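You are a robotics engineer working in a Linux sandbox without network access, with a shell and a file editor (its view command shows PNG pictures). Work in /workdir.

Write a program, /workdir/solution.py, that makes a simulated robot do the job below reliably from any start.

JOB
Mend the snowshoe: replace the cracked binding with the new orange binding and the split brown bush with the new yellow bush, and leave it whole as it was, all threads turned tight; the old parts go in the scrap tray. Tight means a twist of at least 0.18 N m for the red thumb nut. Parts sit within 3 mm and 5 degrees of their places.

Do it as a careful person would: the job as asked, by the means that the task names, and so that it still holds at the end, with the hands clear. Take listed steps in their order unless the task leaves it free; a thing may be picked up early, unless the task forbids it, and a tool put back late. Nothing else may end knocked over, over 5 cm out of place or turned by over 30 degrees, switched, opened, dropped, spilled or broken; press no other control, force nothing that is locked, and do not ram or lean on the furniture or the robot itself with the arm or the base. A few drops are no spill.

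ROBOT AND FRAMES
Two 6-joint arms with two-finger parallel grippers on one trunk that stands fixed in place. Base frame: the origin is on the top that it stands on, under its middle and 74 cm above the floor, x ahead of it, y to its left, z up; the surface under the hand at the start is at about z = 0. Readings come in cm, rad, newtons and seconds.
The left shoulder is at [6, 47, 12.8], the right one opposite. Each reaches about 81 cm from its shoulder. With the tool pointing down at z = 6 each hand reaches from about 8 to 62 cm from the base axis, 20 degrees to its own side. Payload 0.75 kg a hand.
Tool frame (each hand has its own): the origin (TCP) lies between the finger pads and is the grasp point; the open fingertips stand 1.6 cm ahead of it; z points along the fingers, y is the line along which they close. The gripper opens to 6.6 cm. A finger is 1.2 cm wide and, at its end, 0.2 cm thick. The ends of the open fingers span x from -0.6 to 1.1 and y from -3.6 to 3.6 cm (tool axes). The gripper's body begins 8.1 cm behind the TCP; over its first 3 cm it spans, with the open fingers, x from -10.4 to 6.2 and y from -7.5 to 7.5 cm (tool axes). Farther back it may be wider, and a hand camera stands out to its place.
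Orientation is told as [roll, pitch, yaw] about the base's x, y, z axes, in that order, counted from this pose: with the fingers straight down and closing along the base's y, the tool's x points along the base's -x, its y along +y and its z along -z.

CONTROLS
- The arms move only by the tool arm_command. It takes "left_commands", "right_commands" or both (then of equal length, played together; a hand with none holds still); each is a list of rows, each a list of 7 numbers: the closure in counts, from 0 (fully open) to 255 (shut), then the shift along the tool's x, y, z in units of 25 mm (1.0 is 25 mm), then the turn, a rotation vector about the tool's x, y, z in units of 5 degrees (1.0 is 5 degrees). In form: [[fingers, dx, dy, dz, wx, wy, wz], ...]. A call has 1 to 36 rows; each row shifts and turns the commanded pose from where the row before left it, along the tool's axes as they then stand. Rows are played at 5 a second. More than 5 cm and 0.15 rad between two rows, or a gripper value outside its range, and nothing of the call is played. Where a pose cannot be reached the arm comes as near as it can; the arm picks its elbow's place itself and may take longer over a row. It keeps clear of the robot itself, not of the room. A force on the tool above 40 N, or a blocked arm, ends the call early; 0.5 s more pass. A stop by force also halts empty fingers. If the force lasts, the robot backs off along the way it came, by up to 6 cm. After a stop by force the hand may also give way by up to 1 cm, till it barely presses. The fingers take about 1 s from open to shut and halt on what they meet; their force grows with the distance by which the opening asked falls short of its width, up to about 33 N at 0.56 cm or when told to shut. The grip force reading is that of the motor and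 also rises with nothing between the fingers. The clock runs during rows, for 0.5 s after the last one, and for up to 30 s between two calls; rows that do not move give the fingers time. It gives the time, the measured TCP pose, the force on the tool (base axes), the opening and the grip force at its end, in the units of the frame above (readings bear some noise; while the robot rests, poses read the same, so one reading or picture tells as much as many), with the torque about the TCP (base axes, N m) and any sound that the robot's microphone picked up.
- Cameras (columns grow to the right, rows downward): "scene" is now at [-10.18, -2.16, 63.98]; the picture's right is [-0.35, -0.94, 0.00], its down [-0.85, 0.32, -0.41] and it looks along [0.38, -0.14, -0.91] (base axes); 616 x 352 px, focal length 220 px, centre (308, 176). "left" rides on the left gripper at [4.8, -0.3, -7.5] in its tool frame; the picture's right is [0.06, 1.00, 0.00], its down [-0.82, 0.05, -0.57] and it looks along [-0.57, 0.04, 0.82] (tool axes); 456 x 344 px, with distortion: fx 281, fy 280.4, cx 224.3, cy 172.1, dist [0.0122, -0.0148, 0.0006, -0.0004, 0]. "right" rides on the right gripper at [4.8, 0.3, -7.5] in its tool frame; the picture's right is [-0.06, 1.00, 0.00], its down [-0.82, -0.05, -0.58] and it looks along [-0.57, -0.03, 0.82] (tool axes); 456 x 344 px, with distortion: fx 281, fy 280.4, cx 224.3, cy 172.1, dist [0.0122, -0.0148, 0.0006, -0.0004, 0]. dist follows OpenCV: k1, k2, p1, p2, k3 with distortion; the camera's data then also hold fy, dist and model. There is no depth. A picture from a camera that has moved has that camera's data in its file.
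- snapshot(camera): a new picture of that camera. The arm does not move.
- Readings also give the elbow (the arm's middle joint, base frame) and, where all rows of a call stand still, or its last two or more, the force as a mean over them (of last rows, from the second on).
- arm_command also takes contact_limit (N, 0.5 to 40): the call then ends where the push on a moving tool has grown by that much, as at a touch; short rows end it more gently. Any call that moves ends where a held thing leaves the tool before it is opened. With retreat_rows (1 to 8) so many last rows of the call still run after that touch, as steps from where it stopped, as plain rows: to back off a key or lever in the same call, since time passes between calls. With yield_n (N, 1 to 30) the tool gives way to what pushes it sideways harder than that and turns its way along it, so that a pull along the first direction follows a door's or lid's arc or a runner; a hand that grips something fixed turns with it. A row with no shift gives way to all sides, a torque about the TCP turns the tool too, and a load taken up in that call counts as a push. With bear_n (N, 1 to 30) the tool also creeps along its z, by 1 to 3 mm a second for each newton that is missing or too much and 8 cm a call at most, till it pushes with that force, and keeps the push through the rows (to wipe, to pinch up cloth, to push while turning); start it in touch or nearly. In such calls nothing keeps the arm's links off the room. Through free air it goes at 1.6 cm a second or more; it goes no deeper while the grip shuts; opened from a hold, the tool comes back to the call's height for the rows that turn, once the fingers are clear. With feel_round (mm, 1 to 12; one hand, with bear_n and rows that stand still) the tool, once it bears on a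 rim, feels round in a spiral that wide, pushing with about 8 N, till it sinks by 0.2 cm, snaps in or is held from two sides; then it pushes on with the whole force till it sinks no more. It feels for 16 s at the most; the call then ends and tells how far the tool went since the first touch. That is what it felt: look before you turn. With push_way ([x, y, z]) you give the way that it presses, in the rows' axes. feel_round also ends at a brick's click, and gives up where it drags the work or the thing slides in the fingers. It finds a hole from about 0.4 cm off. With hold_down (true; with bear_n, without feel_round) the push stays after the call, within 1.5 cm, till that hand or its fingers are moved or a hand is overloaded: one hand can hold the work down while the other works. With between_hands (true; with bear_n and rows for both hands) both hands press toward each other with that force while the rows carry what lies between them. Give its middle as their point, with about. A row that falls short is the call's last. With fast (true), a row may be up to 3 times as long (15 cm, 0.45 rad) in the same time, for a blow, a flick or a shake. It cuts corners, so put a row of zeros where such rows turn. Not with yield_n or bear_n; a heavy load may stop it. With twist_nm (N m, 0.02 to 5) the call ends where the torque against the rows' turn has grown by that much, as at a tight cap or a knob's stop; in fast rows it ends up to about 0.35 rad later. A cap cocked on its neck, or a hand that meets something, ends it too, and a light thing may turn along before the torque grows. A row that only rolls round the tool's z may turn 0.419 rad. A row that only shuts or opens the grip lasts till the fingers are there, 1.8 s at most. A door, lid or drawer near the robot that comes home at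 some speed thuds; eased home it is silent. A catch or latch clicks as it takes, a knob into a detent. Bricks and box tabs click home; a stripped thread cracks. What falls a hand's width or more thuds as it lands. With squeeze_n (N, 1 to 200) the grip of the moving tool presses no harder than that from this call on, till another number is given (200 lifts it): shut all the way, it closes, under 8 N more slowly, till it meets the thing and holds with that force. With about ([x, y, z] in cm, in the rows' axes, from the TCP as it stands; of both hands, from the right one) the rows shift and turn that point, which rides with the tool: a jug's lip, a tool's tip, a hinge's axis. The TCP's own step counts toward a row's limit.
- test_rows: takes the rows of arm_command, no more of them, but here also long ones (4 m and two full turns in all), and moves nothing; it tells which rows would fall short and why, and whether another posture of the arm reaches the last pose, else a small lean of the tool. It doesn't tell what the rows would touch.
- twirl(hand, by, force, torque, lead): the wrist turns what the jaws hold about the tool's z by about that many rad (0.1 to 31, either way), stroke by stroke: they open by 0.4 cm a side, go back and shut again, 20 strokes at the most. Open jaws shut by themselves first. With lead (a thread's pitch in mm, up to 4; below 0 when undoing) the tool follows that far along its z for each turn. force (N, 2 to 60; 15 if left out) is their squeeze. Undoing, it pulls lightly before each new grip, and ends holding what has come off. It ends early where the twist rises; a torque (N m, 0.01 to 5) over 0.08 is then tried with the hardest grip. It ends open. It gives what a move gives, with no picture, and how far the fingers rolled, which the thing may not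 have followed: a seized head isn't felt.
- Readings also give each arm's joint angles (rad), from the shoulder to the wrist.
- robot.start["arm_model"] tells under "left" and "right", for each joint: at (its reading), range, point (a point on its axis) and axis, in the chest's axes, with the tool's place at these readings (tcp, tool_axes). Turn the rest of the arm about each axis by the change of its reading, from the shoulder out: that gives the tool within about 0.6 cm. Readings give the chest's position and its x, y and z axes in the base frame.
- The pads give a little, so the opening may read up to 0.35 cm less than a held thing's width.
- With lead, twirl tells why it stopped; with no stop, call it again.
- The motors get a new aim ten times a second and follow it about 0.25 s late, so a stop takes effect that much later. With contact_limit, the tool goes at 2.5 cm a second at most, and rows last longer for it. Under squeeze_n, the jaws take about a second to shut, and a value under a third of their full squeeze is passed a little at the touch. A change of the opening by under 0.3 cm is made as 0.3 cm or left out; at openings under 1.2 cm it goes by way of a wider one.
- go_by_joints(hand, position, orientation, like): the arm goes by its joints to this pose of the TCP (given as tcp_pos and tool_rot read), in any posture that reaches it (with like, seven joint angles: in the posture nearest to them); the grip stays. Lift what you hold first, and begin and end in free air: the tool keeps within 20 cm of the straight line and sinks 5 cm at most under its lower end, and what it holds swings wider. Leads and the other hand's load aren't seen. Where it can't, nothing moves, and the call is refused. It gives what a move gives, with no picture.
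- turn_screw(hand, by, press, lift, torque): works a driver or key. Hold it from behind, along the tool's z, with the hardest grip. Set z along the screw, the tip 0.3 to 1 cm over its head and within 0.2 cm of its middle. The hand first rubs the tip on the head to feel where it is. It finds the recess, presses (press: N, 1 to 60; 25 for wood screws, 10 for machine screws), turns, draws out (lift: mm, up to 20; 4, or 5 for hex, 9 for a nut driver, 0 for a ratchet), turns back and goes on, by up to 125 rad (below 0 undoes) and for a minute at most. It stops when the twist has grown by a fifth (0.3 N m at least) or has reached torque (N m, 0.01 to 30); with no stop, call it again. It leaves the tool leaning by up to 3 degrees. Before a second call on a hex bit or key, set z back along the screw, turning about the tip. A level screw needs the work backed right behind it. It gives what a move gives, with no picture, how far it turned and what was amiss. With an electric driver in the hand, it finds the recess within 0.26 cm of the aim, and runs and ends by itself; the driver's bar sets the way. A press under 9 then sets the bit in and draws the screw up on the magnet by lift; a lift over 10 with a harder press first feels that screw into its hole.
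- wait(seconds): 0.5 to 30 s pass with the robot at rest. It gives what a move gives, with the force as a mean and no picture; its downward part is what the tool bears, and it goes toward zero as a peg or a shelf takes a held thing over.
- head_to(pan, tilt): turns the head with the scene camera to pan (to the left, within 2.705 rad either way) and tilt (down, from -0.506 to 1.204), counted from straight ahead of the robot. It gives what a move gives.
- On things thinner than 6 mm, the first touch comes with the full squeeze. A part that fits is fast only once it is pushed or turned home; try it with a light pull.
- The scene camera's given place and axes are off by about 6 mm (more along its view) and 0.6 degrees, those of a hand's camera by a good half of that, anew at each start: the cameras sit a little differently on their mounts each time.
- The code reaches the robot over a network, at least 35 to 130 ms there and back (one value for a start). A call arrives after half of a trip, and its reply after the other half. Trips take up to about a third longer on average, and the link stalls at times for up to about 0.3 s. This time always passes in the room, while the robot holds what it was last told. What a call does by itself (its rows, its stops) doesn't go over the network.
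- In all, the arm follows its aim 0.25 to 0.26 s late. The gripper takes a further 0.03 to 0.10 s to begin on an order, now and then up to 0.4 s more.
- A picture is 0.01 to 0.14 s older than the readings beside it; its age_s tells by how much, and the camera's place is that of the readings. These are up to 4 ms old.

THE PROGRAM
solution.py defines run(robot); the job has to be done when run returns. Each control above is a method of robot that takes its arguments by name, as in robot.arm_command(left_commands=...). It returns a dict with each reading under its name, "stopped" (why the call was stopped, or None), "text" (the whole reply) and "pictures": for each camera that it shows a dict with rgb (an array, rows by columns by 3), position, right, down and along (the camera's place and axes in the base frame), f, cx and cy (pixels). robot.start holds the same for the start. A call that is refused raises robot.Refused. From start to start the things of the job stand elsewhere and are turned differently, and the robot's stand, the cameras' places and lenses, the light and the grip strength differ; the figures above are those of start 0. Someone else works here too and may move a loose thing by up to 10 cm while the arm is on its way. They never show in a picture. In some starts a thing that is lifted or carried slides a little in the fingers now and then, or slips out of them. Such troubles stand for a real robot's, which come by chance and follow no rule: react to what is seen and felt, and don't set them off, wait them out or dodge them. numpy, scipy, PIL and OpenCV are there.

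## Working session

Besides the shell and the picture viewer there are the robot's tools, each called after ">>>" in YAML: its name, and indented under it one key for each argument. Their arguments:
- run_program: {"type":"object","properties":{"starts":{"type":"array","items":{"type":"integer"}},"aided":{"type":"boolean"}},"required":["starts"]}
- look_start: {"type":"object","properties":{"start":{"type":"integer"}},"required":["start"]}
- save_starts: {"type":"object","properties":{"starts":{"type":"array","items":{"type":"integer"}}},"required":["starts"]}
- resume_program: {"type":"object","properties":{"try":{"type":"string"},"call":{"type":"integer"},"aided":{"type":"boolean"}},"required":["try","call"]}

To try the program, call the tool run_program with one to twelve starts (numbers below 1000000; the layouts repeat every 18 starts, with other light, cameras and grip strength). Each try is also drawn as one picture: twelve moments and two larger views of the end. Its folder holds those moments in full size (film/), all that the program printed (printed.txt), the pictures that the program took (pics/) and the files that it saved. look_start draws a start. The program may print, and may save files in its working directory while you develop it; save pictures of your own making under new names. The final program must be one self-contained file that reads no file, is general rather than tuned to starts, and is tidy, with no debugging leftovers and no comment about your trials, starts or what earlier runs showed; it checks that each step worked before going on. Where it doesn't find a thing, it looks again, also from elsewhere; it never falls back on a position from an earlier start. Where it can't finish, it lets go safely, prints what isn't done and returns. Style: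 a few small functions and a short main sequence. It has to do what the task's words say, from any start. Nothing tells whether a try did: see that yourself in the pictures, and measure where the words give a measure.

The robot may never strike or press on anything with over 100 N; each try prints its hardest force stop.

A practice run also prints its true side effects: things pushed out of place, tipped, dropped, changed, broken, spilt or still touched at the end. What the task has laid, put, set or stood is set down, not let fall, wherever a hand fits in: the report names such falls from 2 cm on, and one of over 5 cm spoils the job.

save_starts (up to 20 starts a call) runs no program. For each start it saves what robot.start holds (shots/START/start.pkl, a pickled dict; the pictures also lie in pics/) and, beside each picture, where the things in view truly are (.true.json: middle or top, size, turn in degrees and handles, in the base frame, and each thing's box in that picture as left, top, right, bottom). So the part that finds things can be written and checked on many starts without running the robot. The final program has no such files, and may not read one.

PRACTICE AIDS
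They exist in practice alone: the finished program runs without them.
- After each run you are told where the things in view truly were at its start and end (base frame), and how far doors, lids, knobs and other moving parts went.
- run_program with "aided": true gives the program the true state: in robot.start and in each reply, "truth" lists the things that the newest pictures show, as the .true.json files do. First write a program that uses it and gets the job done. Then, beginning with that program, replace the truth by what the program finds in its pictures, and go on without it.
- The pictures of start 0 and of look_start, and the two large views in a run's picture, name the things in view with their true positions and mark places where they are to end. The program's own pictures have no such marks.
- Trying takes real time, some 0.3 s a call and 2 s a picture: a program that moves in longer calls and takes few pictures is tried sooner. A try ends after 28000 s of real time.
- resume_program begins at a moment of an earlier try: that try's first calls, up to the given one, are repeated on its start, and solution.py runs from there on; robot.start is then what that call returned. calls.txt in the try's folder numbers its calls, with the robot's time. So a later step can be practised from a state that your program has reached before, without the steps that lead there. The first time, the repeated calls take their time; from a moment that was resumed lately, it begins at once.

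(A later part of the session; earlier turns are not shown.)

```bash
cd /workdir && cat job.py
```

```text
import contextlib
import itertools
from vision import *

# ---------------------------------------------------------------- moving about

HOVER = 11.                 # height of the TCP between places
REACH = 56.                 # how far from its shoulder a hand works upright
BERTH = 17.                 # how far from its shoulder and from the head's post a hand stays when it looks
ROLL = 2.9                  # how far the wrist rolls either way
OPEN, AJAR, SHUT = 80, 115, 255
STUDS, STUD_TIP = (-5.8, 5.8), 4.7
THREAD = .58                # how far above its seat a nut rests on the start of its thread
PIN = .6                    # how far under the deck the hand aims that pins the snowshoe
PAD = .3                    # how far the middle of the finger pads lies beside the TCP
TIGHT = .38                 # N m at the wrist, of which its own friction takes a little
BODY = spread(mirrored([[8.3, -7.5], [8.3, 7.5]]), 1.)[0] + [2.1, 0]   # the gripper's body, from above


class Trouble(Exception):
    pass


class Missed(Trouble):
    """A step has not worked, but is worth another try."""


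class Bench:
    def __init__(self, robot):
        def binding(name, colour):
            return Thing(name, [(part, colour) for part in (SOLE, HEEL_CUP, BUCKLE)], grip=(0, 5.2, 6), width=1.7)

        def bush(name, colour):
            return Thing(name, ring(1.1, 0, 1.2, .35, colour), width=2.05, squeeze=10)
        self.robot = robot
        self.arms = self.left, self.right = Arm(robot, 'left'), Arm(robot, 'right')
        self.left.other, self.right.other = self.right, self.left
        self.shoe, self.tray = Thing('snowshoe', SHOE, grip=(0, 0, 2.6), width=2.75), Thing('scrap tray', TRAY)
        self.binding, self.cracked = binding('orange binding', 'orange'), binding('cracked binding', 'pale grey')
        self.new_bush, self.old_bush = bush('new bush', 'yellow'), bush('sound bush', 'yellow')
        self.split_bush = bush('split bush', 'brown')
        self.nuts = [Thing('nut', NUT, width=2.35) for _ in STUDS]
        self.things = [self.shoe, self.tray, self.binding, self.cracked, self.new_bush, self.old_bush, self.split_bush, *self.nuts]
        self.seats = {self.binding: (0, 0, 2), self.cracked: (0, 0, 2), **{nut: (x, 0, 3.7) for nut, x in zip(self.nuts, STUDS)}}
        self.mounted = {self.cracked, *self.nuts}
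        self.dragged, self.heights = np.zeros(6), {nut: [] for nut in self.nuts}

    def seat(self, part):
        return np.r_[self.shoe.at(*self.seats[part]), self.shoe.pose[3:]]


def at(spot, z):
    return np.r_[spot[:2], z]


def raised(pose, by):
    return pose + [0, 0, by, 0, 0, 0]


def span(a, b):
    return np.linalg.norm(a[..., :2] - b[..., :2], axis=-1)


def azimuth(arm, spot):
    return np.arctan2(spot[1] - arm.shoulder[1], spot[0] - arm.shoulder[0])


def look(arm):
    return View(arm.robot.snapshot(camera=arm.side)['pictures'][arm.side], arm)


def fly(arm, pos, rot):
    """Rises clear of the bench and goes over to a place, staying clear."""
    height = max(HOVER, 7.5 + (arm.load.grip[2] if arm.load else 0))
    for _ in range(4):
        here, axes = arm.pose
        clear = here[2] > height - 1 or arm.move(at(here, height), axes, .7 if arm.load else 1.5)
        check_load(arm)
        if clear and arm.move(at(pos, max(pos[2], height)), rot):
            return check_load(arm)
    raise Missed(f'the {arm.side} hand is held up on its way')


def withdraw(arm):
    fly(arm, arm.shoulder + [28, 0, 12], facing(0))


def check_load(arm):
    """Keeps track of the held thing, and notices when it has slipped out."""
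    thing = arm.load
    if thing:
        thing.pose = arm.load_pose()
        if arm.gap < thing.width - .7:
            thing.pose[2:5], arm.load = 0, None
            raise Missed(f'the {thing.name} slipped out')


def room(bench, points, *but):
    """How far points are from everything that stands on the table."""
    free = np.ones((400, 400), np.uint8)
    for thing in bench.things:
        if thing not in but and thing.pose.any():
            plan = thing.plan @ turn(UP * thing.pose[5])[:2, :2].T + thing.pose[:2]
            cv2.fillConvexPoly(free, cv2.convexHull(np.int32(2 * plan + 200.5)), 0)
    cv2.circle(free, (200, 200), 10, 0, -1)
    cells = np.int32(2 * points + 200.5)
    return cv2.distanceTransform(free, cv2.DIST_L2, 5)[cells[..., 1], cells[..., 0]] / 2


def free_place(bench, thing, near, needs):
    """A place on the table near a spot, with room round the thing, where each (arm, point of it) is in reach."""
    yaw = bench.shoe.pose[5]
    axes = turn(UP * yaw)[:2, :2]
    spots = near[:2] + np.mgrid[-15:8:.5, -20:20:.5].reshape(2, -1).T
    score = np.minimum(room(bench, spots[:, None] + thing.plan[::4] @ axes.T, thing).min(1), 4) - .15 * span(spots, near)
    for arm, point in needs:
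        score -= 99 * (abs(span(spots + axes @ point[:2], arm.shoulder) - (REACH + 22) / 2) > (REACH - 22) / 2)
    if score.max() < -9:
        raise Trouble(f'there is no room for the {thing.name}')
    return np.r_[spots[score.argmax()], 0, 0, 0, yaw]


# ---------------------------------------------------------------- finding things

def survey(bench, *things):
    """Looks for things with the head's camera, both arms being out of the way."""
    for arm in bench.arms:
        withdraw(arm)
    bench.robot.head_to(pan=0, tilt=1.1)
    view = View(bench.robot.snapshot(camera='scene')['pictures']['scene'])
    for thing in things:
        x, y, reach, swing = {bench.shoe: (35, 0, 25, .5), bench.tray: (35, 25, 30, 1.6)}.get(thing, (33, -28, 35, np.pi))
        thing.pose = np.array([x, y, 0, 0, 0, 0.])
        sight(bench, thing, view, reach, swing)


def sight(bench, thing, view, reach, swing):
    """Moves the thing to where a view shows it, if it does; its look-alikes are left out."""
    for other in bench.things:
        if other is not thing and other.shape[0][1] == thing.shape[0][1] and other.round and other.pose.any():
            cv2.fillConvexPoly(view.free, np.int32(view.project(np.c_[circle(2), np.full(31, .6)], other.pose)), 0)
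    before = thing.pose.copy()
    seen = search(thing, view, reach, swing * (not thing.round)) > (.6 if thing.round else .3)
    if seen and view.arm and thing.round:
        on_something = thing.pose[2] > 1 or room(bench, thing.pose[:2], thing) < 1
        seen = fit(thing, [view], [1, 1, 1 if on_something else .2, 0, 0, 0]) > .2
    elif seen and view.arm:
        seen = fit_either_way(thing, view, [1, 1, .2, 0, 0, .1]) > .2
    if not seen:
        thing.pose = before
    return seen


def peer(bench, arm, thing, back, height, side=0., swing=1.):
    """Looks for a loose thing round its supposed place, from one viewpoint; gives the view if it shows there."""
    middle = thing.middle()
    yaw = azimuth(arm, middle) + side
    x, y = middle[:2] - min(span(middle, arm.shoulder) - BERTH, back) * np.array([np.cos(yaw), np.sin(yaw)])
    with contextlib.suppress(Missed):
        fly(arm, [max(x, BERTH - abs(y)), y, height], facing(yaw))
    if arm.closure:
        arm.jaws(0)
    view = look(arm)
    if thing.round and sight(bench, thing, view, 2.5, 0) or sight(bench, thing, view, 14, swing):
        return view


def sweep(bench, arm, thing):
    """Looks over all the table in a hand's reach, till the thing shows."""
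    for radius, yaw in itertools.product((30, 50), np.array([1.2, .75, .3]) * -np.sign(arm.shoulder[1])):
        thing.pose[:3] = at(arm.shoulder + radius * np.array([np.cos(yaw), np.sin(yaw), 0]), 0)
        if peer(bench, arm, thing, 14, 22, swing=np.pi):
            return


def find(bench, arm, thing):
    """Looks for a loose thing till two looks agree: where it was, with the head's camera, all over. Gives the last view."""
    if thing in bench.seats and span(thing.pose, bench.seat(thing)) < 2:
        thing.pose[2] = bench.seats[thing][2]
    for guess in (lambda: None, lambda: survey(bench, thing), lambda: sweep(bench, arm, thing)):
        guess()
        for viewpoint in ((7, 15), (7, 15), (10, 22, .7), (10, 22, -.7), (7, 15)):
            before = thing.middle()
            view = peer(bench, arm, thing, *viewpoint)
            if view and span(thing.middle(), before) < 2:
                return view
    raise Trouble(f'the {thing.name} is not to be found')


def follow_shoe(bench, view, least, reach=0):
    """Measures where the snowshoe is, if at least that share of its outline shows; tells whether it does."""
    probe = Thing(bench.shoe.name, SHOE, bench.shoe.pose)
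    if reach:
        search(probe, view, reach, .04 * reach)
    if fit(probe, [view], [.5, .5, .03, 0, 0, .03 if reach else .01], 1.) < least:
        return False
    bench.shoe.pose = probe.pose * [1, 1, 0, 1, 1, 1]
    for part in bench.mounted:
        part.pose = bench.seat(part)
    return True


def sight_shoe(bench, arm):
    """Looks at the snowshoe from beside its studs, till two looks agree; gives the last."""
    shoe = bench.shoe
    for back, height, reach in ((8, 13, 1), (8, 13, 12), (8, 13, 4), (10, 22, 14), (8, 13, 4)):
        fly(arm, shoe.at(-back, 0, height), facing(shoe.pose[5]))
        if arm.closure:
            arm.jaws(0)
        view, before = look(arm), shoe.pose
        if follow_shoe(bench, view, .17, reach) and span(shoe.pose, before) < 1.5:
            return view
    raise Trouble('the snowshoe is not to be found')


def calibrate(bench):
    """Looks at the snowshoe from several sides with each hand, and learns where the hands truly are; tells if all agrees."""
    sights = {bench.right: [(-3, 0, 20, 0, 0), (0, 8, 15, -1.4, 0), (-10, -10, 15, .8, -.45), (0, -7, 14, 1.6, 0),
                            (8, 0, 14, 3.1, 0), (-2, 0, 11, 0, 0), (-8, 0, 12, .4, 0)],
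              bench.left: [(-3, 20, 20, 0, 0), (0, 24, 13, -1.6, 0), (0, 14, 14, 1.5, 0), (5, 18, 14, -3.1, 0),
                           (0, 16, 17, -1.57, -.3), (-8, 16, 11, -.8, 0)]}
    shoe, start, seen = bench.shoe, bench.shoe.pose.copy(), []
    for arm, places in sights.items():
        others = len(seen)
        for *point, yaw, pitch in places:
            fly(arm, shoe.at(*point), facing(yaw, pitch))
            view, probe = look(arm), Thing(shoe.name, SHOE, shoe.pose)
            search(probe, view, *((3, .1) if len(seen) > others else (6, .2)))
            if fit(probe, [view], [1, 1, 2, .06, .06, .05]) > .04:
                seen.append((view, edges(probe, view, 2)))
                scatter = adjust(bench.arms, shoe, start, seen)
        if len(seen) < others + 4 or scatter > 1:
            return False
        withdraw(arm)
    before = shoe.pose.copy()
    sight_shoe(bench, bench.right)
    return span(shoe.pose, before) < .5


# ---------------------------------------------------------------- handling parts

def grip_turn(bench, arm, thing):
    """The hand's turn on a thing: in the wrist's range, with room for its fingers, and its body clear of robot and wall."""
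    turns = np.arange(12) * np.pi / 6 if thing.round else np.array([0, np.pi])
    yaws, spot = thing.pose[5] + turns, thing.at(*thing.grip)
    body, tips = (spot[:2] + part @ turn(np.outer(-yaws, UP))[:, :2, :2] for part in (BODY, np.array([[0, 3], [0, -3]])))
    rolls = azimuth(arm, spot) - yaws
    score = (.1 if thing.round else .6) * np.cos(turns) - 99 * (np.cos(rolls) < np.cos(ROLL - .1))
    score -= max(span(spot, arm.shoulder) - REACH - 2.5, 0) * abs(np.sin(rolls))
    score += np.minimum(span(body, arm.shoulder).min(1), 10) + np.minimum(span(body, 0 * UP).min(1), 6)
    if thing.round and thing not in bench.mounted:
        score += np.minimum(room(bench, tips, thing).min(1), 1.5) - .2 * np.maximum(body[..., 0].max(1), 50)
    return turns[score.argmax()]


def grasp(bench, arm, thing):
    """Finds a part, comes down round it, looks at it from close by and shuts the jaws on it."""
    loose = thing not in {bench.shoe, *bench.mounted}
    if loose:
        find(bench, arm, thing)
    else:
        sight_shoe(bench, arm)
    twist = grip_turn(bench, arm, thing)
    if thing.round:
        thing.pose[5], twist = thing.pose[5] + twist, 0

    def hand(above):
        rot = placed(thing.pose)[0] @ facing(twist)
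        return thing.at(*thing.grip) + above * UP - PAD * rot[:, 0], rot
    fly(arm, *hand(3))
    arm.jaws(OPEN)
    arm.move(*hand(1.5), 1.2)
    share = fit(thing, [look(arm)], [.5, .5, .5 if loose else .05, 0, 0, .05 * (not thing.round)], 1.)
    if share < (.25 if thing.round else .025 if thing is bench.shoe else .16):
        raise Missed(f'the {thing.name} is not under the hand')
    arm.settle(*hand(0), .5)
    arm.relax()
    arm.jaws(SHUT, thing.squeeze if loose else 200)
    if abs(arm.gap - thing.width) > .35:
        arm.jaws(OPEN)
        thing.pose[5] += np.pi / 2 * thing.round
        raise Missed(f'the jaws did not shut on the {thing.name}')
    arm.hold(thing)


def inspect(arm):
    """Measures how the held part sits in the fingers, and gives that view."""
    check_load(arm)
    thing, view = arm.load, look(arm)
    if fit(thing, [view], [.2, .2, .15, .02, .02, .03 * (not thing.round)]) < (.3 if thing.round else .12):
        raise Missed(f'the {thing.name} sits askew in the fingers')
    arm.hold(thing)
    return view


def release(arm):
    arm.relax()
    arm.load = None
    arm.jaws(OPEN)


def set_down(arm, pose):
    """Lowers the held part till what is under it takes it over, and lets go."""
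    thing = arm.load
    fly(arm, *arm.hand_for(pose))
    arm.move(*arm.hand_for(raised(pose, 1.2)), 1.2)
    check_load(arm)
    if thing.pose[2] > pose[2] + 2:
        raise Missed(f'something is in the way of the {thing.name}')
    for height in (-.4, -.8, -1.2):
        arm.move(*arm.hand_for(raised(pose, height)), .4, free=False)
        check_load(arm)
        if thing.pose[2] > pose[2] + height + .2:
            break
    release(arm)


def slip_on(bench, arm, rests):
    """Lowers the held part over its studs, till it rests that far above its seat, and lets go."""
    thing = arm.load
    wiggle = np.outer([.5, 1, .5, 0, -.5, -1, -.5, 0], [0, 0, 0, 0, 0, .28 if thing.round else .025])

    def above_tip(nudge, height):
        seat = bench.seat(thing)
        return arm.hand_for(np.r_[seat[:2] + nudge, STUD_TIP + height, seat[3:]])
    fly(arm, *above_tip(0, 0))
    for nudge in [0, 0, *circle(.14, 5)]:
        arm.move(*above_tip(nudge, 1), 1)
        follow_shoe(bench, inspect(arm), .07)
        arm.settle(*above_tip(nudge, .3))
        arm.move(*above_tip(nudge, -.45 if thing.round else -.7), .2, free=False)
        arm.play(arm.aim + wiggle)
        inspect(arm)
        if max(thing.at(x, 0, 0)[2] for x in ([0] if thing.round else STUDS)) < STUD_TIP - .22:
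            pose = raised(bench.seat(thing), rests)
            arm.move(*arm.hand_for(np.r_[thing.pose[:2], pose[2] - .25, pose[3:]]), .3, free=False)
            check_load(arm)
            if thing.pose[2] < pose[2] + .35:
                return release(arm)
    raise Missed(f'the {thing.name} does not go over the studs')


def persist(bench, arm, action):
    """Runs an action, and runs it again when a part was missed."""
    for tries_left in (3, 2, 1, 0):
        try:
            return action()
        except Missed as miss:
            if not tries_left:
                raise
            print(f'Trying again: {miss}.')
            put_aside(bench, arm)
            arm.jaws(OPEN)


def put_aside(bench, arm):
    """Sets down what the hand holds, if anything, beside the snowshoe's toe."""
    if arm.load:
        set_down(arm, free_place(bench, arm.load, bench.shoe.at(-15, -10, 0), [(arm, arm.load.grip)]))


def take(bench, arm, thing):
    if thing in bench.nuts and is_on_stud(bench, thing):
        unscrew(bench, thing)
    else:
        grasp(bench, arm, thing)
    bench.mounted.discard(thing)


def shift(bench, arm, thing, pose):
    def action():
        take(bench, arm, thing)
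        set_down(arm, pose)
    persist(bench, arm, action)


def park(bench, thing):
    def action():
        take(bench, bench.right, thing)
        put_aside(bench, bench.right)
    persist(bench, bench.right, action)


def scrap(bench, thing, place):
    """Lays a part in the tray. What the left hand cannot reach is first brought over by the right."""
    left, right, tray = bench.left, bench.right, bench.tray
    if span(thing.at(*thing.grip), left.shoulder) > REACH:
        shift(bench, right, thing, free_place(bench, thing, np.array([15, -2]), [(arm, thing.grip) for arm in bench.arms]))
    withdraw(right)
    covered = clutter(tray, find(bench, left, tray))
    for _ in range(3):
        tray.pose[5] = (tray.pose[5] + np.pi / 2) % np.pi - np.pi / 2
        shift(bench, left, thing, np.r_[at(tray.at(*place, 0), .4), 0, 0, tray.pose[5] - np.pi / 2])
        arrived = clutter(tray, find(bench, left, tray)) > covered + 1.5
        if arrived and all(abs((thing.middle() - tray.pose[:3]) @ placed(tray.pose)[0])[:2] < (12, 8)):
            return withdraw(left)
    raise Trouble(f'the {thing.name} does not stay in the tray')


def mount(bench, thing):
    """Puts a part on its studs, and checks that it lies there."""
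    arm, rests = bench.right, THREAD * (thing in bench.nuts)

    def action():
        pin_shoe(bench)
        take(bench, arm, thing)
        if arm.pose[1][2, 2] > -.997:
            raise Missed(f'the {thing.name} was only reached at a slant')
        slip_on(bench, arm, rests)
        fly(arm, arm.pose[0] + 5 * UP, arm.pose[1])
        seen = fit(thing, [look(arm)], [.3, .3, .3, 0, 0, .03]) > .17
        sight_shoe(bench, arm)
        if not seen or np.linalg.norm(thing.pose - raised(bench.seat(thing), rests)) > .65:
            raise Missed(f'the {thing.name} is not in its place')
    persist(bench, arm, action)
    bench.mounted.add(thing)


def pin_shoe(bench):
    """Has the snowshoe in the right hand's reach and view, with the left hand pinning its heel; gives that view."""
    shoe, left, right = bench.shoe, bench.left, bench.right
    needs = [(right, np.array([STUDS[1], 0, 0])), (right, bench.binding.grip)]
    for _ in range(5):
        if any(span(shoe.at(*point), arm.shoulder) > REACH + 1 for arm, point in needs):
            drag_shoe(bench, free_place(bench, shoe, shoe.pose, needs))
        spot, rot = shoe.at(0, 22, 2.85), facing(shoe.pose[5] + np.pi / 2)
        if np.linalg.norm(left.pose[0] - spot) > 1.5:
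            fly(left, spot, rot)
            left.jaws(OPEN)
            if left.move(spot + UP, rot, 1.2):
                left.move(spot - PIN * UP, rot, .4, free=False)
        view = sight_shoe(bench, right)
        if np.linalg.norm(left.pose[0] - shoe.at(0, 22, 2.85)) < 1.5:
            return view
    raise Trouble('the snowshoe does not stay under the left hand')


def drag_shoe(bench, pose):
    """The nearer hand slides the snowshoe by its binding, or else by its bare crossbar."""
    shoe = bench.shoe
    handle = next((part for part in (bench.cracked, bench.binding) if part in bench.mounted), shoe)
    ends = shoe.at(*handle.grip) + np.outer([0, 1], (pose - shoe.pose)[:3])
    arm = min(bench.arms, key=lambda arm: span(ends, arm.shoulder).max())

    def action():
        grasp(bench, arm, handle)
        before = shoe.pose
        arm.move(*arm.hand_for(raised(pose, handle.pose[2])), .6, free=False)
        shoe.pose = arm.load_pose() * [1, 1, 0, 0, 0, 1]
        release(arm)
        sight_shoe(bench, arm)
        bench.dragged += shoe.pose - before
        if span(shoe.pose, pose) > 1 or abs(shoe.pose[5] - pose[5]) > .1:
            raise Missed('the snowshoe has not come along')
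    withdraw(arm.other)
    persist(bench, arm, action)
    withdraw(arm)


# ---------------------------------------------------------------- turning nuts

def over_nut(arm, nut, roll):
    """The hand's pose round a nut on its stud, with the wrist rolled to where a stroke begins."""
    return nut.at(0, 0, 1.65), facing(azimuth(arm, nut.pose) - roll)


def is_on_stud(bench, nut):
    """A nut that the fingers may have thrown off is first looked for."""
    if nut not in bench.mounted and span(nut.pose, bench.seat(nut)) < 2:
        find(bench, bench.right, nut)
        if np.linalg.norm((nut.pose - raised(bench.seat(nut), .3))[:3]) < 1:
            bench.mounted.add(nut)
    return nut in bench.mounted


def straddle(bench, nut, roll):
    arm = bench.right
    pin_shoe(bench)
    bench.mounted.remove(nut)
    spot, rot = over_nut(arm, nut, roll)
    fly(arm, spot, rot)
    arm.jaws(OPEN)
    arm.move(spot + UP, rot, 1.2)
    arm.settle(spot, rot)


def nut_height(arm, nut, roll):
    """Opens the jaws, rolls the wrist and sees how high the nut sits."""
    arm.jaws(AJAR)
    if abs(arm.aim[5] - roll) > .2:
        arm.roll(roll)
    if fit(nut, [look(arm)], [.2, .2, .2, 0, 0, 0]) < .3:
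        raise Missed('the nut is not between the fingers')
    return nut.pose[2]


def grip_nut(arm, nut):
    spot, rot = over_nut(arm, nut, arm.q[5] + arm.offset[5])
    if not arm.is_at(spot):
        arm.settle(spot, rot)
    arm.relax()
    arm.jaws(SHUT)
    if abs(arm.gap - nut.width) > .35:
        raise Missed('the jaws did not shut on the nut')


def stroke(bench, to, pace=.41, **options):
    """Turns the held nut; tells whether the stroke ran to its end. A stop also slackens the hand that pins."""
    whole = bench.right.roll(to, pace, **options)
    if not whole:
        bench.left.press(PIN)
    if bench.right.gap < 1.8:
        raise Missed('the nut slipped from the fingers')
    return whole


def unscrew(bench, nut):
    """Turns a nut off its thread, and ends holding it."""
    arm, heights = bench.right, bench.heights[nut]
    straddle(bench, nut, ROLL)
    for _ in range(18):
        heights.append(nut_height(arm, nut, ROLL))
        grip_nut(arm, nut)
        if stroke(bench, -ROLL) and len(heights) >= 8 and heights[-1] > heights[0] + THREAD - .08:
            nut.pose[5] = azimuth(arm, nut.pose) + ROLL
            return arm.hold(nut)
    raise Trouble('a nut does not come undone')


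def twist_home(bench, nut):
    """Turns a nut that has come down in small steps, while it stays between the pads; tells whether it got tight."""
    arm, twists = bench.right, [0, 0]
    if arm.q[5] > ROLL - 1.1:
        nut_height(arm, nut, 0)
        grip_nut(arm, nut)
    for _ in range(15):
        stroke(bench, arm.aim[5] + .07, rest=3)
        twists.append(arm.reply[arm.side + '_ft_torque'][2])
        if np.mean(twists[-3:]) >= TIGHT:
            return True
        if arm.gap < nut.width - .15:
            break
    return False


def screw_on(bench, nut):
    arm = bench.right
    if not is_on_stud(bench, nut):
        mount(bench, nut)
    straddle(bench, nut, -ROLL)
    for _ in range(16):
        high = nut_height(arm, nut, -ROLL) > bench.seat(nut)[2] + .3
        grip_nut(arm, nut)
        arm.press(.1)
        if not stroke(bench, ROLL, .41 if high else .2, twist_nm=.12) and twist_home(bench, nut):
            if nut_height(arm, nut, arm.aim[5]) > bench.seat(nut)[2] + .3:
                raise Trouble('a nut jams before it is down')
            return bench.mounted.add(nut)
    raise Trouble('a nut does not come tight')


# ---------------------------------------------------------------- the job

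def get_bearings(bench):
    for _ in range(3):
        survey(bench, bench.shoe, bench.tray, bench.binding, bench.new_bush)
        if calibrate(bench):
            break
    else:
        raise Trouble('the hands do not see the snowshoe clearly')
    for thing in (bench.new_bush, bench.binding):
        find(bench, bench.right, thing)


def take_off_nuts(bench):
    for nut in bench.nuts:
        park(bench, nut)


def take_off_bushes(bench):
    view, shoe = pin_shoe(bench), bench.shoe
    tops = np.array([view.project(np.c_[circle(.75) + [x, 0], np.full(31, 3.7)], shoe.pose) for x in STUDS])
    split, sound = (STUDS[i] for i in np.argsort(tint(sample(view.rgb, tops), 'yellow').mean(1)))
    for bush, x in ((bench.split_bush, split), (bench.new_bush, split), (bench.old_bush, sound)):
        bench.seats[bush] = (x, 0, 2.5)
    bench.mounted |= {bench.split_bush, bench.old_bush}
    park(bench, bench.old_bush)
    withdraw(bench.left)
    scrap(bench, bench.split_bush, (5.5, -6))


def scrap_cracked_binding(bench):
    scrap(bench, bench.cracked, (-3.5, 0))


def fit_new_binding(bench):
    mount(bench, bench.binding)


def fit_bushes(bench):
    for bush in (bench.new_bush, bench.old_bush):
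        mount(bench, bush)


def fit_and_tighten_nuts(bench):
    for nut in bench.nuts:
        persist(bench, bench.right, lambda: screw_on(bench, nut))


def put_shoe_back(bench):
    withdraw(bench.left)
    sight_shoe(bench, bench.right)
    if np.linalg.norm(bench.dragged) > 1.5:
        drag_shoe(bench, bench.shoe.pose - bench.dragged)


STEPS = [get_bearings, take_off_nuts, take_off_bushes, scrap_cracked_binding,
         fit_new_binding, fit_bushes, fit_and_tighten_nuts, put_shoe_back]


def clear_hands(bench):
    for arm in bench.arms:
        for action in (lambda: put_aside(bench, arm), lambda: arm.jaws(OPEN), lambda: withdraw(arm)):
            try:
                action()
            except (Trouble, bench.robot.Refused) as trouble:
                print(f'While clearing the hands: {trouble}.')


def run(robot):
    bench, steps = Bench(robot), list(STEPS)
    try:
        while steps:
            steps[0](bench)
            steps.pop(0)
        print('The snowshoe is mended.')
    except (Trouble, robot.Refused) as trouble:
        print(f'Stopped: {trouble}. Not done:', ', '.join(step.__name__.replace('_', ' ') for step in steps))
    clear_hands(bench)
```

```bash
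cd /workdir && cat vision.py
```

```text
import cv2
from core import *

# ---------------------------------------------------------------- shapes
# A shape is a list of (silhouette, colour). A silhouette takes the eye's place and gives
# outline points with their directions, the thing lying to the left. Lengths are in cm.


def mirrored(half):
    """Closes the right half of an outline."""
    half = np.array(half, float)
    return np.r_[half, half[::-1] * np.r_[-1, np.ones(half.shape[1] - 1)]]


def circle(radius, n=31):
    angles = np.arange(n) * 2 * np.pi / n
    return radius * np.c_[np.cos(angles), np.sin(angles)]


def spread(corners, gap, margin=0., closed=True):
    """Points along a polygon's sides, each with the direction of its side."""
    points, ways = [], []
    for a, b in zip(corners, np.roll(corners, -1, axis=0) if closed else corners[1:]):
        length = np.linalg.norm(b - a)
        n = max(round((length - 2 * margin) / gap), 1)
        along = margin + (np.arange(n) + .5) / n * (length - 2 * margin)
        points += [a + (b - a) * s / length for s in along]
        ways += [(b - a) / length] * n
    return np.array(points), np.array(ways)


def prism(corners, low, high, gap=.4, margin=0., closed=True):
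    """An upright prism: the foot of the walls that face the eye, the rim of the others."""
    points, ways = spread(np.array(corners, float), gap, margin, closed)

    def silhouette(eye):
        to_eye = eye[:2] - points
        faces_eye = to_eye[:, 0] * ways[:, 1] > to_eye[:, 1] * ways[:, 0]
        return np.c_[points, np.where(faces_eye, low, high)], np.c_[ways, 0 * faces_eye]
    return silhouette


def tube(corners, radius):
    points, ways = spread(corners, .5, .8)
    points, ways = np.r_[points, points], np.r_[ways, -ways]

    def silhouette(eye):
        out = np.cross(ways, eye - points)
        return points + radius * out / np.linalg.norm(out, axis=1, keepdims=True), ways
    return silhouette


def ledge(a, b, low, high):
    return prism([a, b], low, high, .25, closed=False)


def ring(radius, low, high, bore, colour):
    return [(prism(circle(radius), low, high), colour), (prism(circle(bore, 14)[::-1], high, high), 'light')]


FINGER = np.array([[-1.574, 1.782, 2], [-.884, .022, -1.671], [.072, -.044, -1.52], [1.266, .272, 2]])
SHOE = [(tube(mirrored([[1.79, -16.82, 4.28], [5.2, -14.01, 2.67], [7.79, -8.56, .85], [8.81, -1.49, .81],
                        [8.59, 10.47, .8], [5.8, 21.47, .77], [2.2, 25.97, .77]]), .742), 'blue'),
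        *[(ledge([x, 3.98], [x + 4, 3.98], .91, 1.24), 'grey') for x in (-7.4, 3.4)],
        *[(ledge([x, -8.55], [x - 3.2, -8.55], .64, 1.3), 'grey') for x in (-3.4, 6.6)]]
SOLE = prism(mirrored([[1.3, -6.5], [2.79, -4.9], [2.89, -1.38], [7.11, -1.38], [7.11, 1.38], [2.9, 1.38], [2.76, 11.5], [1.3, 13.5]]),
             0, .5, .3, .2)
HEEL_CUP = prism(mirrored([[2.72, 10.6], [2.38, 12.73], [.93, 13.56]]), 3.48, 3.48, .35, .25, closed=False)
BUCKLE = prism(mirrored([[1.08, 4.36], [1.08, 6.04]]), 5.15, 5.42, .2, .2)
TRAY = [(prism(mirrored([[12.5, -9.5], [13.5, -8.5], [13.5, 8.5], [12.5, 9.5]]), 0, 3.5, 1.), 'grey')]
NUT = ring(1.27, .37, 1.5, .31, 'red')

# ---------------------------------------------------------------- seeing

WOOD = np.array([1, .78, .48])


def balanced(rgb):
    """Takes the colour cast out of a picture, going by the wood in it."""
    pixels = rgb[::4, ::4].reshape(-1, 3)
    pixels = pixels[(pixels[:, 0] > 70) & (pixels[:, 0] < 250)]
    hues = pixels / pixels[:, :1]
    hues = hues[(abs(hues - WOOD) < [1, .15, .22]).all(1)]
    return rgb * np.float32(WOOD / np.median(hues, axis=0)) if len(hues) > 200 else rgb


def tint(rgb, colour):
    """How strongly pixels have the colour; a thing stands out from its ground by 1 or more."""
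    light = rgb.max(-1) + 10
    r, g, b = np.moveaxis(rgb, -1, 0) / light
    shade, glare = np.log(265 / light), np.clip((rgb[..., 0] - 240) / 10, 0, 1)
    return np.maximum(0, {'blue': lambda: (b - r - .05) / .2,
                          'red': lambda: (r - 2 * g + b - .1) / .2,
                          'yellow': lambda: (2 * g - r - b - .1) / .15,
                          'orange': lambda: (2 * r - 3 * g + b - .05 - 15 / light) / .2 + 1.2 * glare,
                          'brown': lambda: shade / .3 * (r - b > .2) * (g - b < .42) * (r - g < .45),
                          'grey': lambda: (.72 - abs(r - b + .07)) / .15,
                          'pale grey': lambda: (.72 - abs(r - b + .07)) / .15 + (2 - shade) / .5,
                          'light': lambda: (2 - shade) / .25,
                          'wood': lambda: (r - b - .08) / .12}[colour]())


class Thing:
    """grip is where the TCP goes to hold it, width the opening of the jaws then, squeeze what it bears without squashing."""

    def __init__(self, name, shape, pose=(0, 0, 0, 0, 0, 0), grip=(0, 0, 2), width=0., squeeze=200):
        self.name, self.shape, self.pose = name, shape, np.array(pose, float)
        self.grip, self.width, self.squeeze = np.array(grip, float), width, squeeze
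        self.plan = shape[0][0](UP * 1e3)[0][:, :2]
        self.round = np.ptp(self.plan) < 3

    def at(self, *point):
        rot, origin = placed(self.pose)
        return origin + rot @ point

    def middle(self):
        return self.at(*self.plan.mean(0), 0)

    def outlines(self, view):
        rot, origin = placed(self.pose)
        eye = (view.frame()[1] - origin) @ rot
        return [(*silhouette(eye), colour) for silhouette, colour in self.shape]


class View:
    """A picture. A hand's camera is placed by the arm's present calibration."""

    def __init__(self, picture, arm=None):
        self.picture, self.arm = picture, arm
        self.rgb = balanced(cv2.GaussianBlur(picture['rgb'].astype(np.float32), (0, 0), .6))
        self.axes = Rot.from_matrix(np.transpose([picture[k] for k in ('right', 'down', 'along')])).as_matrix()
        self.eye = np.array(picture['position'], float)
        self.free = np.pad(np.ones(np.subtract(self.rgb.shape[:2], 8), np.float32), 4)
        if arm:
            self.q = arm.q.copy()
            pos, rot = arm.fk(self.q)
            self.axes, self.eye = rot.T @ self.axes, (self.eye - pos) @ rot
            self.mask_fingers()

    def mask_fingers(self):
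        pos, rot = self.arm.pose
        for side in (1, -1):
            corners = self.project((FINGER + [0, self.arm.gap / 2, 0]) * [1, side, 1], pose_of(rot @ DOWN, pos))
            corners[[0, 3]] += 20 * (corners[[0, 3]] - corners[[1, 2]])
            cv2.fillPoly(self.free, [np.int32(corners)], 0)
            cv2.polylines(self.free, [np.int32(corners)], False, 0, 5)

    def frame(self):
        if not self.arm:
            return self.axes, self.eye
        pos, rot = self.arm.fk(self.q + self.arm.offset)
        return rot @ turn(self.arm.mount[3:]) @ self.axes, pos + rot @ (self.eye + self.arm.mount[:3])

    def project(self, points, pose):
        """Pixels of points that are given in the frame of a pose, or of each of many poses."""
        (axes, eye), (rot, origin), lens = self.frame(), placed(pose), self.picture
        seen = points @ (rot.swapaxes(-1, -2) @ axes) + ((origin - eye) @ axes)[..., None, :]
        x, y = (np.clip(seen[..., i] / np.maximum(seen[..., 2], 1), -1.6, 1.6) for i in (0, 1))
        k1, k2, p1, p2, _ = lens.get('dist', np.zeros(5))
        r2 = x * x + y * y
        bend = 1 + r2 * (k1 + r2 * k2) + 2 * (p1 * y + p2 * x)
        return np.stack([(x * bend + p2 * r2) * lens['f'] + lens['cx'],
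                         (y * bend + p1 * r2) * lens.get('fy', lens['f']) + lens['cy']], -1)

    def normals(self, points, ways, pose):
        """Pixels of outline points, the outward direction at each, and the pixels to a cm there."""
        pixels = self.project(points, pose)
        along = (self.project(points + .02 * ways, pose) - pixels) / .02
        scale = np.linalg.norm(along, axis=-1, keepdims=True) + 1e-6
        return pixels, along[..., ::-1] * [-1, 1] / scale, scale


def sample(image, pixels):
    return cv2.remap(image, pixels.astype(np.float32), None, cv2.INTER_LINEAR)


def search(thing, view, reach, swing):
    """Moves the thing, by up to reach and swing, to where its colour stands out along most of its outline."""
    points, ways, colour = thing.outlines(view)[0]
    points, ways = (part[::len(part) // 70 + 1] for part in (points, ways))
    mine = tint(view.rgb, colour)
    inside, outside = mine * view.free, mine + 9 * (1 - view.free)
    rng = np.random.default_rng(0)
    span = np.array([reach, reach, 0, 0, 0, swing])
    poses = thing.pose + span * rng.uniform(-1, 1, (int(np.clip(reach ** 2 * (20 + 40 * swing), 600, 20000)), 6))
    for step in (1.5, .8, .4, .2, .1):
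        pixels, out, scale = view.normals(points, ways, poses)
        lead = sample(inside, pixels - .45 * scale * out) - sample(outside, pixels + .6 * scale * out)
        score = np.clip(lead, 0, 1).mean(1)
        best = poses[np.argsort(-score)[:30]]
        jitter = np.minimum(span, step * np.array([1, 1, 0, 0, 0, .12])) * rng.normal(size=(600, 6))
        poses = np.r_[best, np.repeat(best, 20, axis=0) + jitter]
    thing.pose = best[0]
    return score.max()


def trace(view, pose, points, ways, colour, reach):
    """For each outline point: whether an edge of the colour lies within reach pixels, where, and its normal."""
    pixels, out, _ = view.normals(points, ways, pose)
    steps = np.arange(-reach - 3, reach + 3.1, .5)
    lines = pixels[:, None] + out[:, None] * steps[:, None]
    rgb, free = sample(view.rgb, lines), sample(view.free, lines)[:, 6:-6]
    mine = tint(rgb, colour)
    fits = np.clip(np.minimum(mine[:, :-12] - mine[:, 12:], 3 * (mine[:, 4:-8] - mine[:, 8:-4])), 0, 1) * free
    if colour in ('blue', 'grey'):
        fits *= tint(rgb[:, 12:], 'wood') > 1
    slope = np.linalg.norm(rgb[:, 7:-5] - rgb[:, 5:-7], axis=2)
    rows, best = np.arange(len(points)), (fits * slope)[:, 1:-1].argmax(1) + 1
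    before, peak, after = (slope[rows, best + i] for i in (-1, 0, 1))
    good = (fits[rows, best] > .5) & (peak >= np.maximum(before, after)) & (peak > 6)
    shift = steps[best + 6] + .25 * (after - before) / np.maximum(2 * peak - before - after, 1e-3)
    return good, pixels + out * shift[:, None], out


def edges(thing, view, reach):
    """The thing's outline points that have an edge near them, those edges, and their normals."""
    parts = [(part[0], *trace(view, thing.pose, *part, reach)) for part in thing.outlines(view)]
    points, good, pixels, out = map(np.concatenate, zip(*parts))
    return points[good], pixels[good], out[good]


def misfit(view, found, pose):
    points, pixels, out = found
    return ((view.project(points, pose) - pixels) * out).sum(1)


def solve(misses, x, scatter, rounds):
    """Least squares that discounts misses beyond scatter and keeps x near zero."""
    for _ in range(rounds):
        miss = misses(x)
        slope = np.array([misses(x + nudge) - miss for nudge in 1e-3 * np.eye(len(x))]) / 1e-3
        weighted = slope / (scatter ** 2 + miss ** 2)
        x = x - np.linalg.solve(weighted @ slope.T + np.eye(len(x)), weighted @ miss + x)
    return x, abs(misses(x))


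def fit(thing, views, slack, off=.7):
    """Refines a pose that is up to off cm wrong, each part by about its slack; gives the share of outline that matches."""
    start, slack, x = thing.pose.copy(), np.array(slack, float), np.zeros(6)
    widest = off * views[0].picture['f'] / np.linalg.norm(views[0].frame()[1] - start[:3])
    for reach in [*np.geomspace(max(widest, 3), 2, 5).round(), 2]:
        found = [edges(thing, view, reach) for view in views]
        x, misses = solve(lambda x: np.concatenate([misfit(view, part, start + slack * x) for view, part in zip(views, found)]),
                          x, .3 * reach, 3)
        thing.pose = start + slack * x
    return (misses < 1.2).sum() / sum(len(part[0]) for view in views for part in thing.outlines(view))


def fit_either_way(thing, view, slack):
    """Fits a long thing as it lies and end for end, and keeps the better."""
    tries = []
    for thing.pose in (thing.pose, thing.pose - [0, 0, 0, 0, 0, np.copysign(np.pi, thing.pose[5])]):
        tries.append((fit(thing, [view], slack), thing.pose))
    share, thing.pose = max(tries, key=lambda one: one[0])
    return share


def clutter(tray, view):
    """How many square cm of the tray's floor are covered by something darker or browner."""
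    pixels = view.project(np.mgrid[-10:10:.25, -7:7:.25, 0:1].T[0], tray.pose)
    blue = sample(view.rgb[..., 2], pixels)[sample(view.free, pixels) == 1]
    return (blue < .6 * np.median(blue)).sum() / 16


def adjust(arms, shoe, start, seen):
    """Finds the joint offsets, the cameras' seats and the snowshoe's place that explain all the edges seen."""
    def misses(x):
        for arm, part in zip(arms, (x[:12], x[12:24])):
            arm.offset, arm.mount = .04 * part[:6], [.4, .4, .4, .006, .006, 0] * part[6:]
        shoe.pose = start + [1.5, 1.5, 0, 0, 0, .03] * x[24:]
        return np.concatenate([misfit(*part, shoe.pose) for part in seen])
    x = np.zeros(30)
    for scatter in (30, 8, 2, 1):
        x, miss = solve(misses, x, scatter, 2)
    return np.median(miss)
```

```bash
cd /workdir && cat dev.py stub.sh lg.sh show.py track.py; python3 summ.py 037 | head -60
```

```text
"""Dev harness: runs job steps with a log file, checkpoints and truth comparisons."""
import collections, pickle, traceback, functools, copy
import job, vision, core
from job import *
np.set_printoptions(precision=2, suppress=True, linewidth=250)
class Log:
    def __init__(s, robot, n=0):
        s.r=robot; s.start=robot.start; s.Refused=robot.Refused; s.n=n; s.t=robot.start['time_s']; s.log=[]; s.truth=[]; s.f=open('log.txt','w'); s.depth=0; s.views=[]
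    def say(s,*a): print(f'{s.n:4d} {s.t:6.1f}','  '*s.depth,*a,file=s.f,flush=True)
    def __getattr__(s,n):
        if n.startswith('__'): raise AttributeError(n)
        def f(**k):
            r=getattr(s.r,n)(**k); s.n+=1; s.t=r.get('time_s',s.t)
            if 'truth' in r: tr=r['truth']; s.truth=[t for t in (tr if isinstance(tr,list) else tr['things']) if 'centre' in t]
            s.log.append((s.n,n,k,{a:b for a,b in r.items() if a!='pictures'}))
            for l in r['text'].split('\n'):
                if n!='snapshot' and l and not l.startswith(('time_s','left_','right_','chest','head','left joints allow','right joints allow','stops so far')): s.say('!!',l[:200])
            return r
        return f
NAMES={'snowshoe':('blue snowshoe',4.6,None),'orange binding':('orange binding',3.5,2.7),'cracked binding':('cracked binding',3.5,2.7),'scrap tray':('scrap tray',0,None),'nut':('red thumb nut',0,.75),'new bush':('yellow bush',0,.6),'sound bush':('yellow bush',0,.6),'split bush':('brown bush',0,.6)}
def true_pose(R,thing):
    n,off,h=NAMES[thing.name];c=[t for t in R.truth if n in t['name']]
    if not c: return None
    t=min(c,key=lambda t:span(np.array(t['centre']),thing.pose));y=np.radians(t['yaw']+90)
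    return np.r_[np.array(t['centre'][:2])-off*np.array([-np.sin(y),np.cos(y)]),0 if h is None else t['centre'][2]-h,np.radians(t.get('tilt',0)),0,y]
def hand(a):
    p,r=a.pose;x=a.reply
    return f"{a.side[0]} {p} tilt{np.round(np.degrees(r[:2,2]),1)} q5={a.q[5]:.2f} e={np.round(1000*(a.aim-a.q)).astype(int)} Fz={x[a.side+'_contact_force'][2]} Tz={x[a.side+'_ft_torque'][2]} gap={a.gap}"
def instrument(R,bench):
    def wrap(mod,name,after=None,enter=True):
        f=getattr(mod,name)
        @functools.wraps(f)
        def g(*a,**k):
            if enter: R.say(name,*[x.name if isinstance(x,Thing) else x.side if isinstance(x,Arm) else np.round(x,2) for x in a if isinstance(x,(Thing,Arm,np.ndarray))]);R.depth+=1
            try: out=f(*a,**k)
            except Exception as e:
                if enter: R.say('raised',repr(e))
                raise
            finally: R.depth-=enter
            if after: after(out,*a,**k)
            return out
        setattr(mod,name,g)
    def fitted(out,t,views,*a,**k):
        p=true_pose(R,t);v=views[0];v.arm and R.views.append((R.n,v.arm.side,v.q,v.arm.gap,v.arm.offset.copy(),v.arm.mount.copy(),t.name,t.pose.copy(),out,bench.shoe.pose.copy(),R.truth))
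        R.say(f'fit {t.name} {out:.2f}',t.pose[:3],np.round(np.degrees(t.pose[3:]),1),'' if p is None else f'err {np.round(10*(t.pose-p)[:3],1)} truetilt {np.degrees(p[3]):.0f}')
    for n in 'survey find sight_shoe calibrate grasp set_down slip_on scrap mount pin_shoe drag_shoe unscrew screw_on park put_aside'.split(): wrap(job,n)
    wrap(job,'fit',fitted,False);wrap(job,'fit_either_way',lambda out,t,v,*a:fitted(out,t,[v]),False)
    wrap(job,'search',lambda out,t,v,reach,sw: (reach>1 or out<.3) and R.say(f'search {t.name} r{reach} {out:.2f}',t.pose[[0,1,5]]),False)
    wrap(job,'adjust',lambda out,*a: R.say(f'adjust {out:.2f}',bench.shoe.pose[[0,1,5]]),False)
    wrap(Arm,'move',lambda out,a,p,*x,**k: R.say('mv',hand(a),'miss',np.round(10*(a.pose[0]-p),1)),False)
    wrap(Arm,'roll',lambda out,a,*x,**k: R.say('roll',hand(a)),False)
    wrap(Arm,'jaws',lambda out,a,c,*x,**k: c==255 and R.say('shut',hand(a)),False)
def state(b):
    i=b.things.index
    return copy.deepcopy(dict(arms=[{k:(i(v) if k=='load' and v else v) for k,v in a.__dict__.items() if k not in('robot','other')} for a in b.arms],poses=[t.pose for t in b.things],seats={i(t):s for t,s in b.seats.items()},mounted=[i(t) for t in b.mounted],dragged=b.dragged))
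def restore(b,s):
    for a,d in zip(b.arms,s['arms']): a.__dict__.update(d)
    for t,p in zip(b.things,s['poses']): t.pose=p
    b.seats={b.things[i]:x for i,x in s['seats'].items()};b.mounted={b.things[i] for i in s['mounted']};b.dragged=s.get('dragged',np.zeros(6))
def injector(R,mode,seed):
    """Practice only: lets each part go once on its way from its seat and once on its way back."""
    rng=np.random.default_rng(seed);done=set();send=Arm.send
    def faulty(a,rows,**o):
        t=a.load;rows=np.array(rows)
        if t and a.closure==255:
            lift=rows[:,2].sum()<-1.2 and np.linalg.norm(rows[:,:2].sum(0))<1;carry=np.linalg.norm(rows[:,:2].sum(0))>3
            key=(id(t),R.step)
            if key not in done and (lift if mode=='lift' else carry) and rng.random()<(1 if mode=='lift' else .5):
                done.add(key);k=int(rng.integers(4,7)) if mode=='lift' else int(rng.uniform(.2,1)*len(rows))
                R.say('INJECT',t.name,k,len(rows));slack=int(255*(1-(a.gap+.75)/6.6))
                batch=[[slack if k<=i<k+3 else 255,*map(float,r)] for i,r in enumerate([*rows[:30],*np.zeros((5,6))])]
                reply=R.arm_command(**{a.side+'_commands':batch})
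                for x in(a,a.other):
                    x.read(reply)
                    if reply['stopped'] or len(rows)>30: x.aim=x.q.copy()
                tr=[x for x in R.truth if NAMES[t.name][0] in x['name']];R.say('LANDED',*[(x['centre'],x.get('tilt')) for x in tr])
                return False
        return send(a,rows,**o)
    Arm.send=faulty
def go(robot,first=0,last=99,source=None,extra=None,inject=None):
    n=0
    if source:
        n,s,model=pickle.load(open(f'/workdir/runs/{source}/ck{first}.pkl','rb'));robot.start.setdefault('arm_model',model)
    R=Log(robot,n);b=Bench(R)
    if source: restore(b,s)
    instrument(R,b);marks=[]
    if inject=='miss':
        seen=collections.Counter();grip=job.grip_nut;when=int(100*abs(robot.start['left_tcp_pos'][0]))%7+2
        def faulty(arm,nut):
            seen[id(nut),R.step]+=1
            if seen[id(nut),R.step]==when: raise Missed('pretended')
            grip(arm,nut)
        job.grip_nut=faulty
    elif inject: injector(R,inject,int(100*abs(robot.start['left_tcp_pos'][0])))
    try:
        for k,step in list(enumerate(job.STEPS))[first:last]:
            pickle.dump((R.n,state(b),robot.start['arm_model']),open(f'ck{k}.pkl','wb'));R.say('=====',k,step.__name__);marks.append(f'{k}@{R.n}')
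            R.step=k;step(b)
        if extra: extra(b,R)
        print('done',R.n,R.t,*marks)
    except Exception as e:
        print('FAILED',R.n,R.t,repr(e),*marks);R.say(traceback.format_exc())
    try:
        if last==99: clear_hands(b)
    finally: pickle.dump((R.log,R.views),open('log.pkl','wb'))
#!/bin/bash
# stub.sh "args for dev.go"
printf "import sys; sys.path.insert(0,'/workdir')\nimport dev\ndef run(robot): dev.go(robot$1)\n" > /workdir/solution.py
#!/bin/bash
# lg.sh run from to [filter-out regex] : compact log between call numbers
awk -v a=$2 -v b=$3 '$1>=a && $1<=b' runs/$1/log.txt | grep -v "stops so far" | grep -Ev "${4:-zzzz}" | sed -E 's/^ *([0-9]+) +[0-9.]+ /\1/; s/  +/ /g; s/\[ /[/g; s/ \]/]/g; s/ truetilt 0//' | cut -c1-${5:-150}
"""show.py RUN k call... : draws the logged fits at those calls."""
from lv import *
import sys
T=bench_things();ims=[];k=float(sys.argv[2]);calls=[int(x) for x in sys.argv[3:]]
for n,v,name,pose,share,shoe,truth in lv(sys.argv[1],lambda n,name:n in calls):
    t=T[name];t.pose=pose;im=draw(v,t,k=k);cv2.putText(im,f'{n} {name} {share:.2f}',(5,20),0,.6,(255,255,255),2);ims.append(im)
w=2 if k>1 else 3
while len(ims)%w and len(ims)>w: ims.append(ims[0]*0)
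cv2.imwrite('tmp.png',np.vstack([np.hstack(ims[i:i+w]) for i in range(0,len(ims),w)]))
import pickle,sys,numpy as np
run,name,a,b=sys.argv[1],sys.argv[2],int(sys.argv[3]),int(sys.argv[4])
log,_=pickle.load(open(f'runs/{run}/log.pkl','rb'));last=None
for n,c,k,r in log:
    tr=r.get('truth');tr=tr if isinstance(tr,list) or tr is None else tr['things']
    if a<=n<=b and tr:
        s=[(t['centre'],t['yaw'],t.get('tilt',0)) for t in tr if name in t['name'] and 'centre' in t]
        if s and s!=last: print(n,c,*s);last=s
037_start206 cal 0.27 13 | ins orangex1 newx1 soundx1 nutx1 nutx9
   twist at 0.29 +0.17 0.43/41 0.46/44 0.51/44
   twist at 0.56 +0.30 0.29/46 0.26/43 0.32/48 0.42/53 0.40/53
037_start218 cal 0.22 13 | ins orangex1 newx1 soundx1 nutx1 nutx1
   twist at 0.38 +0.44 0.24/32 0.32/35 0.28/36 0.30/39 0.38/37 0.40/45 0.43/47
   twist at 0.29 +0.72 0.22/39 0.24/35 0.29/36 0.21/26 0.16/26 0.16/30 0.29/34 0.36/39 0.38/41 0.38/48 0.48/51
   ! 258 Missed('the cracked binding is not under the hand')
037_start222 cal 0.26 13 | ins orangex1 newx1 soundx1 nutx1 nutx1 nutx1
   twist at 0.47 +0.30 0.30/32 0.27/44 0.34/42 0.42/43 0.44/45
   twist at -0.02 +0.22 0.28/36 0.27/38 0.39/49 0.69/63
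   ! 553 stopped in row 6 (right hand): the force on the tool passed its limit at 294 N (the rea
   ! 554 Missed('the nut is not between the fingers')
037_start223 cal 0.29 13 | ins orangex1 newx1 soundx1 nutx1 nutx1
   twist at 0.49 +0.15 0.43/54 0.50/56 0.55/58
   twist at 0.17 +0.16 0.35/43 0.41/43 0.46/47
037_start224 cal 0.28 13 | ins orangex1 newx1 soundx1 nutx1 nutx1
   twist at 0.28 +0.37 0.24/26 0.43/35 0.34/38 0.32/40 0.41/42 0.46/48
   twist at 0.47 +0.37 0.32/43 0.29/45 0.32/50 0.37/49 0.42/49 0.56/54
037_start225 cal 0.22 13 | ins orangex1 newx1 soundx1 nutx1 nutx1
   twist at 0.48 +0.16 0.39/40 0.50/41 0.55/48
   twist at 0.43 +0.63 0.32/56 0.28/49 0.19/44 0.17/42 0.06/27 0.07/38 0.30/55 0.38/59 0.40/63 0.50/68
037_start226 cal 0.24 13 | ins orangex1 newx5 newx1 soundx3 nutx4 nutx3
   twist at 0.2 +0.23 0.28/46 0.32/48 0.45/48 0.47/48
   twist at 0.07 +0.30 0.26/35 0.34/38 0.37/37 0.43/44 0.44/47
   ! 290 stopped in row 14 (left hand): the held thing left the tool; the commanded pose is now 
   ! 290 Missed('the cracked binding slipped out')
   ! 379 Missed('the new bush sits askew in the fingers')
   ! 443 stopped in row 11 (right hand): the held thing left the tool; the commanded pose is now
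037_start227 cal 0.24 13 | ins orangex1 newx1 soundx1 nutx1 nutx1
   twist at 0.32 +0.65 0.28/28 0.04/15 0.09/11 0.02/17 0.19/24 0.36/40 0.27/29 0.42/44 0.34/43 0.54/51
   twist at 0.19 +0.17 0.43/38 0.42/41 0.50/45
037_start228 cal 0.27 13 | ins orangex1 newx1 soundx1 nutx1 nutx1
   twist at 0.37 +0.19 0.52/52 0.48/45 0.18/21
   twist at 0.35 +0.31 0.23/25 0.29/30 0.31/34 0.43/33 0.43/41
   ! 261 Missed('the cracked binding is not under the hand')
037_start229 cal 0.23 13 | ins orangex1 newx1 soundx1 nutx1 nutx1
   twist at 0.24 +0.79 0.27/31 0.17/32 0.30/40 0.30/37 0.04/15 0.00/15 0.23/25 0.26/40 0.33/41 0.35/44 0.40/46 0.45/50
   twist at 0.28 +0.38 0.16/32 0.19/35 0.26/35 0.39/40 0.46/40 0.47/40
   ! 481 Missed('the nut is not under the hand')
037_start230 cal 0.27 13 | ins orangex1 newx1 soundx1 nutx1 nutx1 nutx1 nutx4
   twist at 0.41 +0.36 0.29/48 0.31/51 0.28/47 0.41/54 0.41/56 0.51/58
   twist at 0.7 +0.15 0.29/42 0.42/55 0.62/60
   ! 585 stopped in row 13 (right hand): the arm was blocked (hand on something outside); the co
   ! 586 Missed('the nut is not between the fingers')
   ! 606 stopped in row 5 (right hand): the force on the tool passed its limit at 40 N (the read
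   ! 612 Missed('the jaws did not shut on the orange binding')
   ! 620 stopped in row 5 (right hand): the force on the tool passed its limit at 40 N (the read
   ! 636 left hand out of reach, approached as far as the arm can: row 1 (row 1: joint 6 at its 
   ! 637 left hand out of reach, approached as far as the arm can: row 2 (row 2: joint 6 at its 
   ! 640 left hand out of reach, approached as far as the arm can: row 8 (row 8: joint 6 at its 
   ! 647 left hand out of reach, approached as far as the arm can: row 3 (row 3: joint 6 at its 
   ! 661 Missed('the nut is not under the hand')
   ! 786 stopped in row 15 (right hand): the arm was blocked (hand on something outside); the co
   ! 787 Missed('the nut is not between the fingers')
   ! 823 stopped in row 7 (right hand): the held thing left the tool; the commanded pose is now 
   ! 824 Missed('the nut slipped from the fingers')
037_start231 cal 0.28 13 | ins orangex1 newx1 soundx1 nutx1 nutx1
   twist at 0.5 +0.17 0.38/36 0.52/44 0.47/44
   twist at 0.42 +0.65 0.07/28 0.23/41 0.22/40 0.08/34 0.16/41 0.29/44 0.30/42 0.40/54 0.43/56 0.44/54
   ! 254 stopped in row 6 (right hand): the held thing left the tool; the commanded pose is now 
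```

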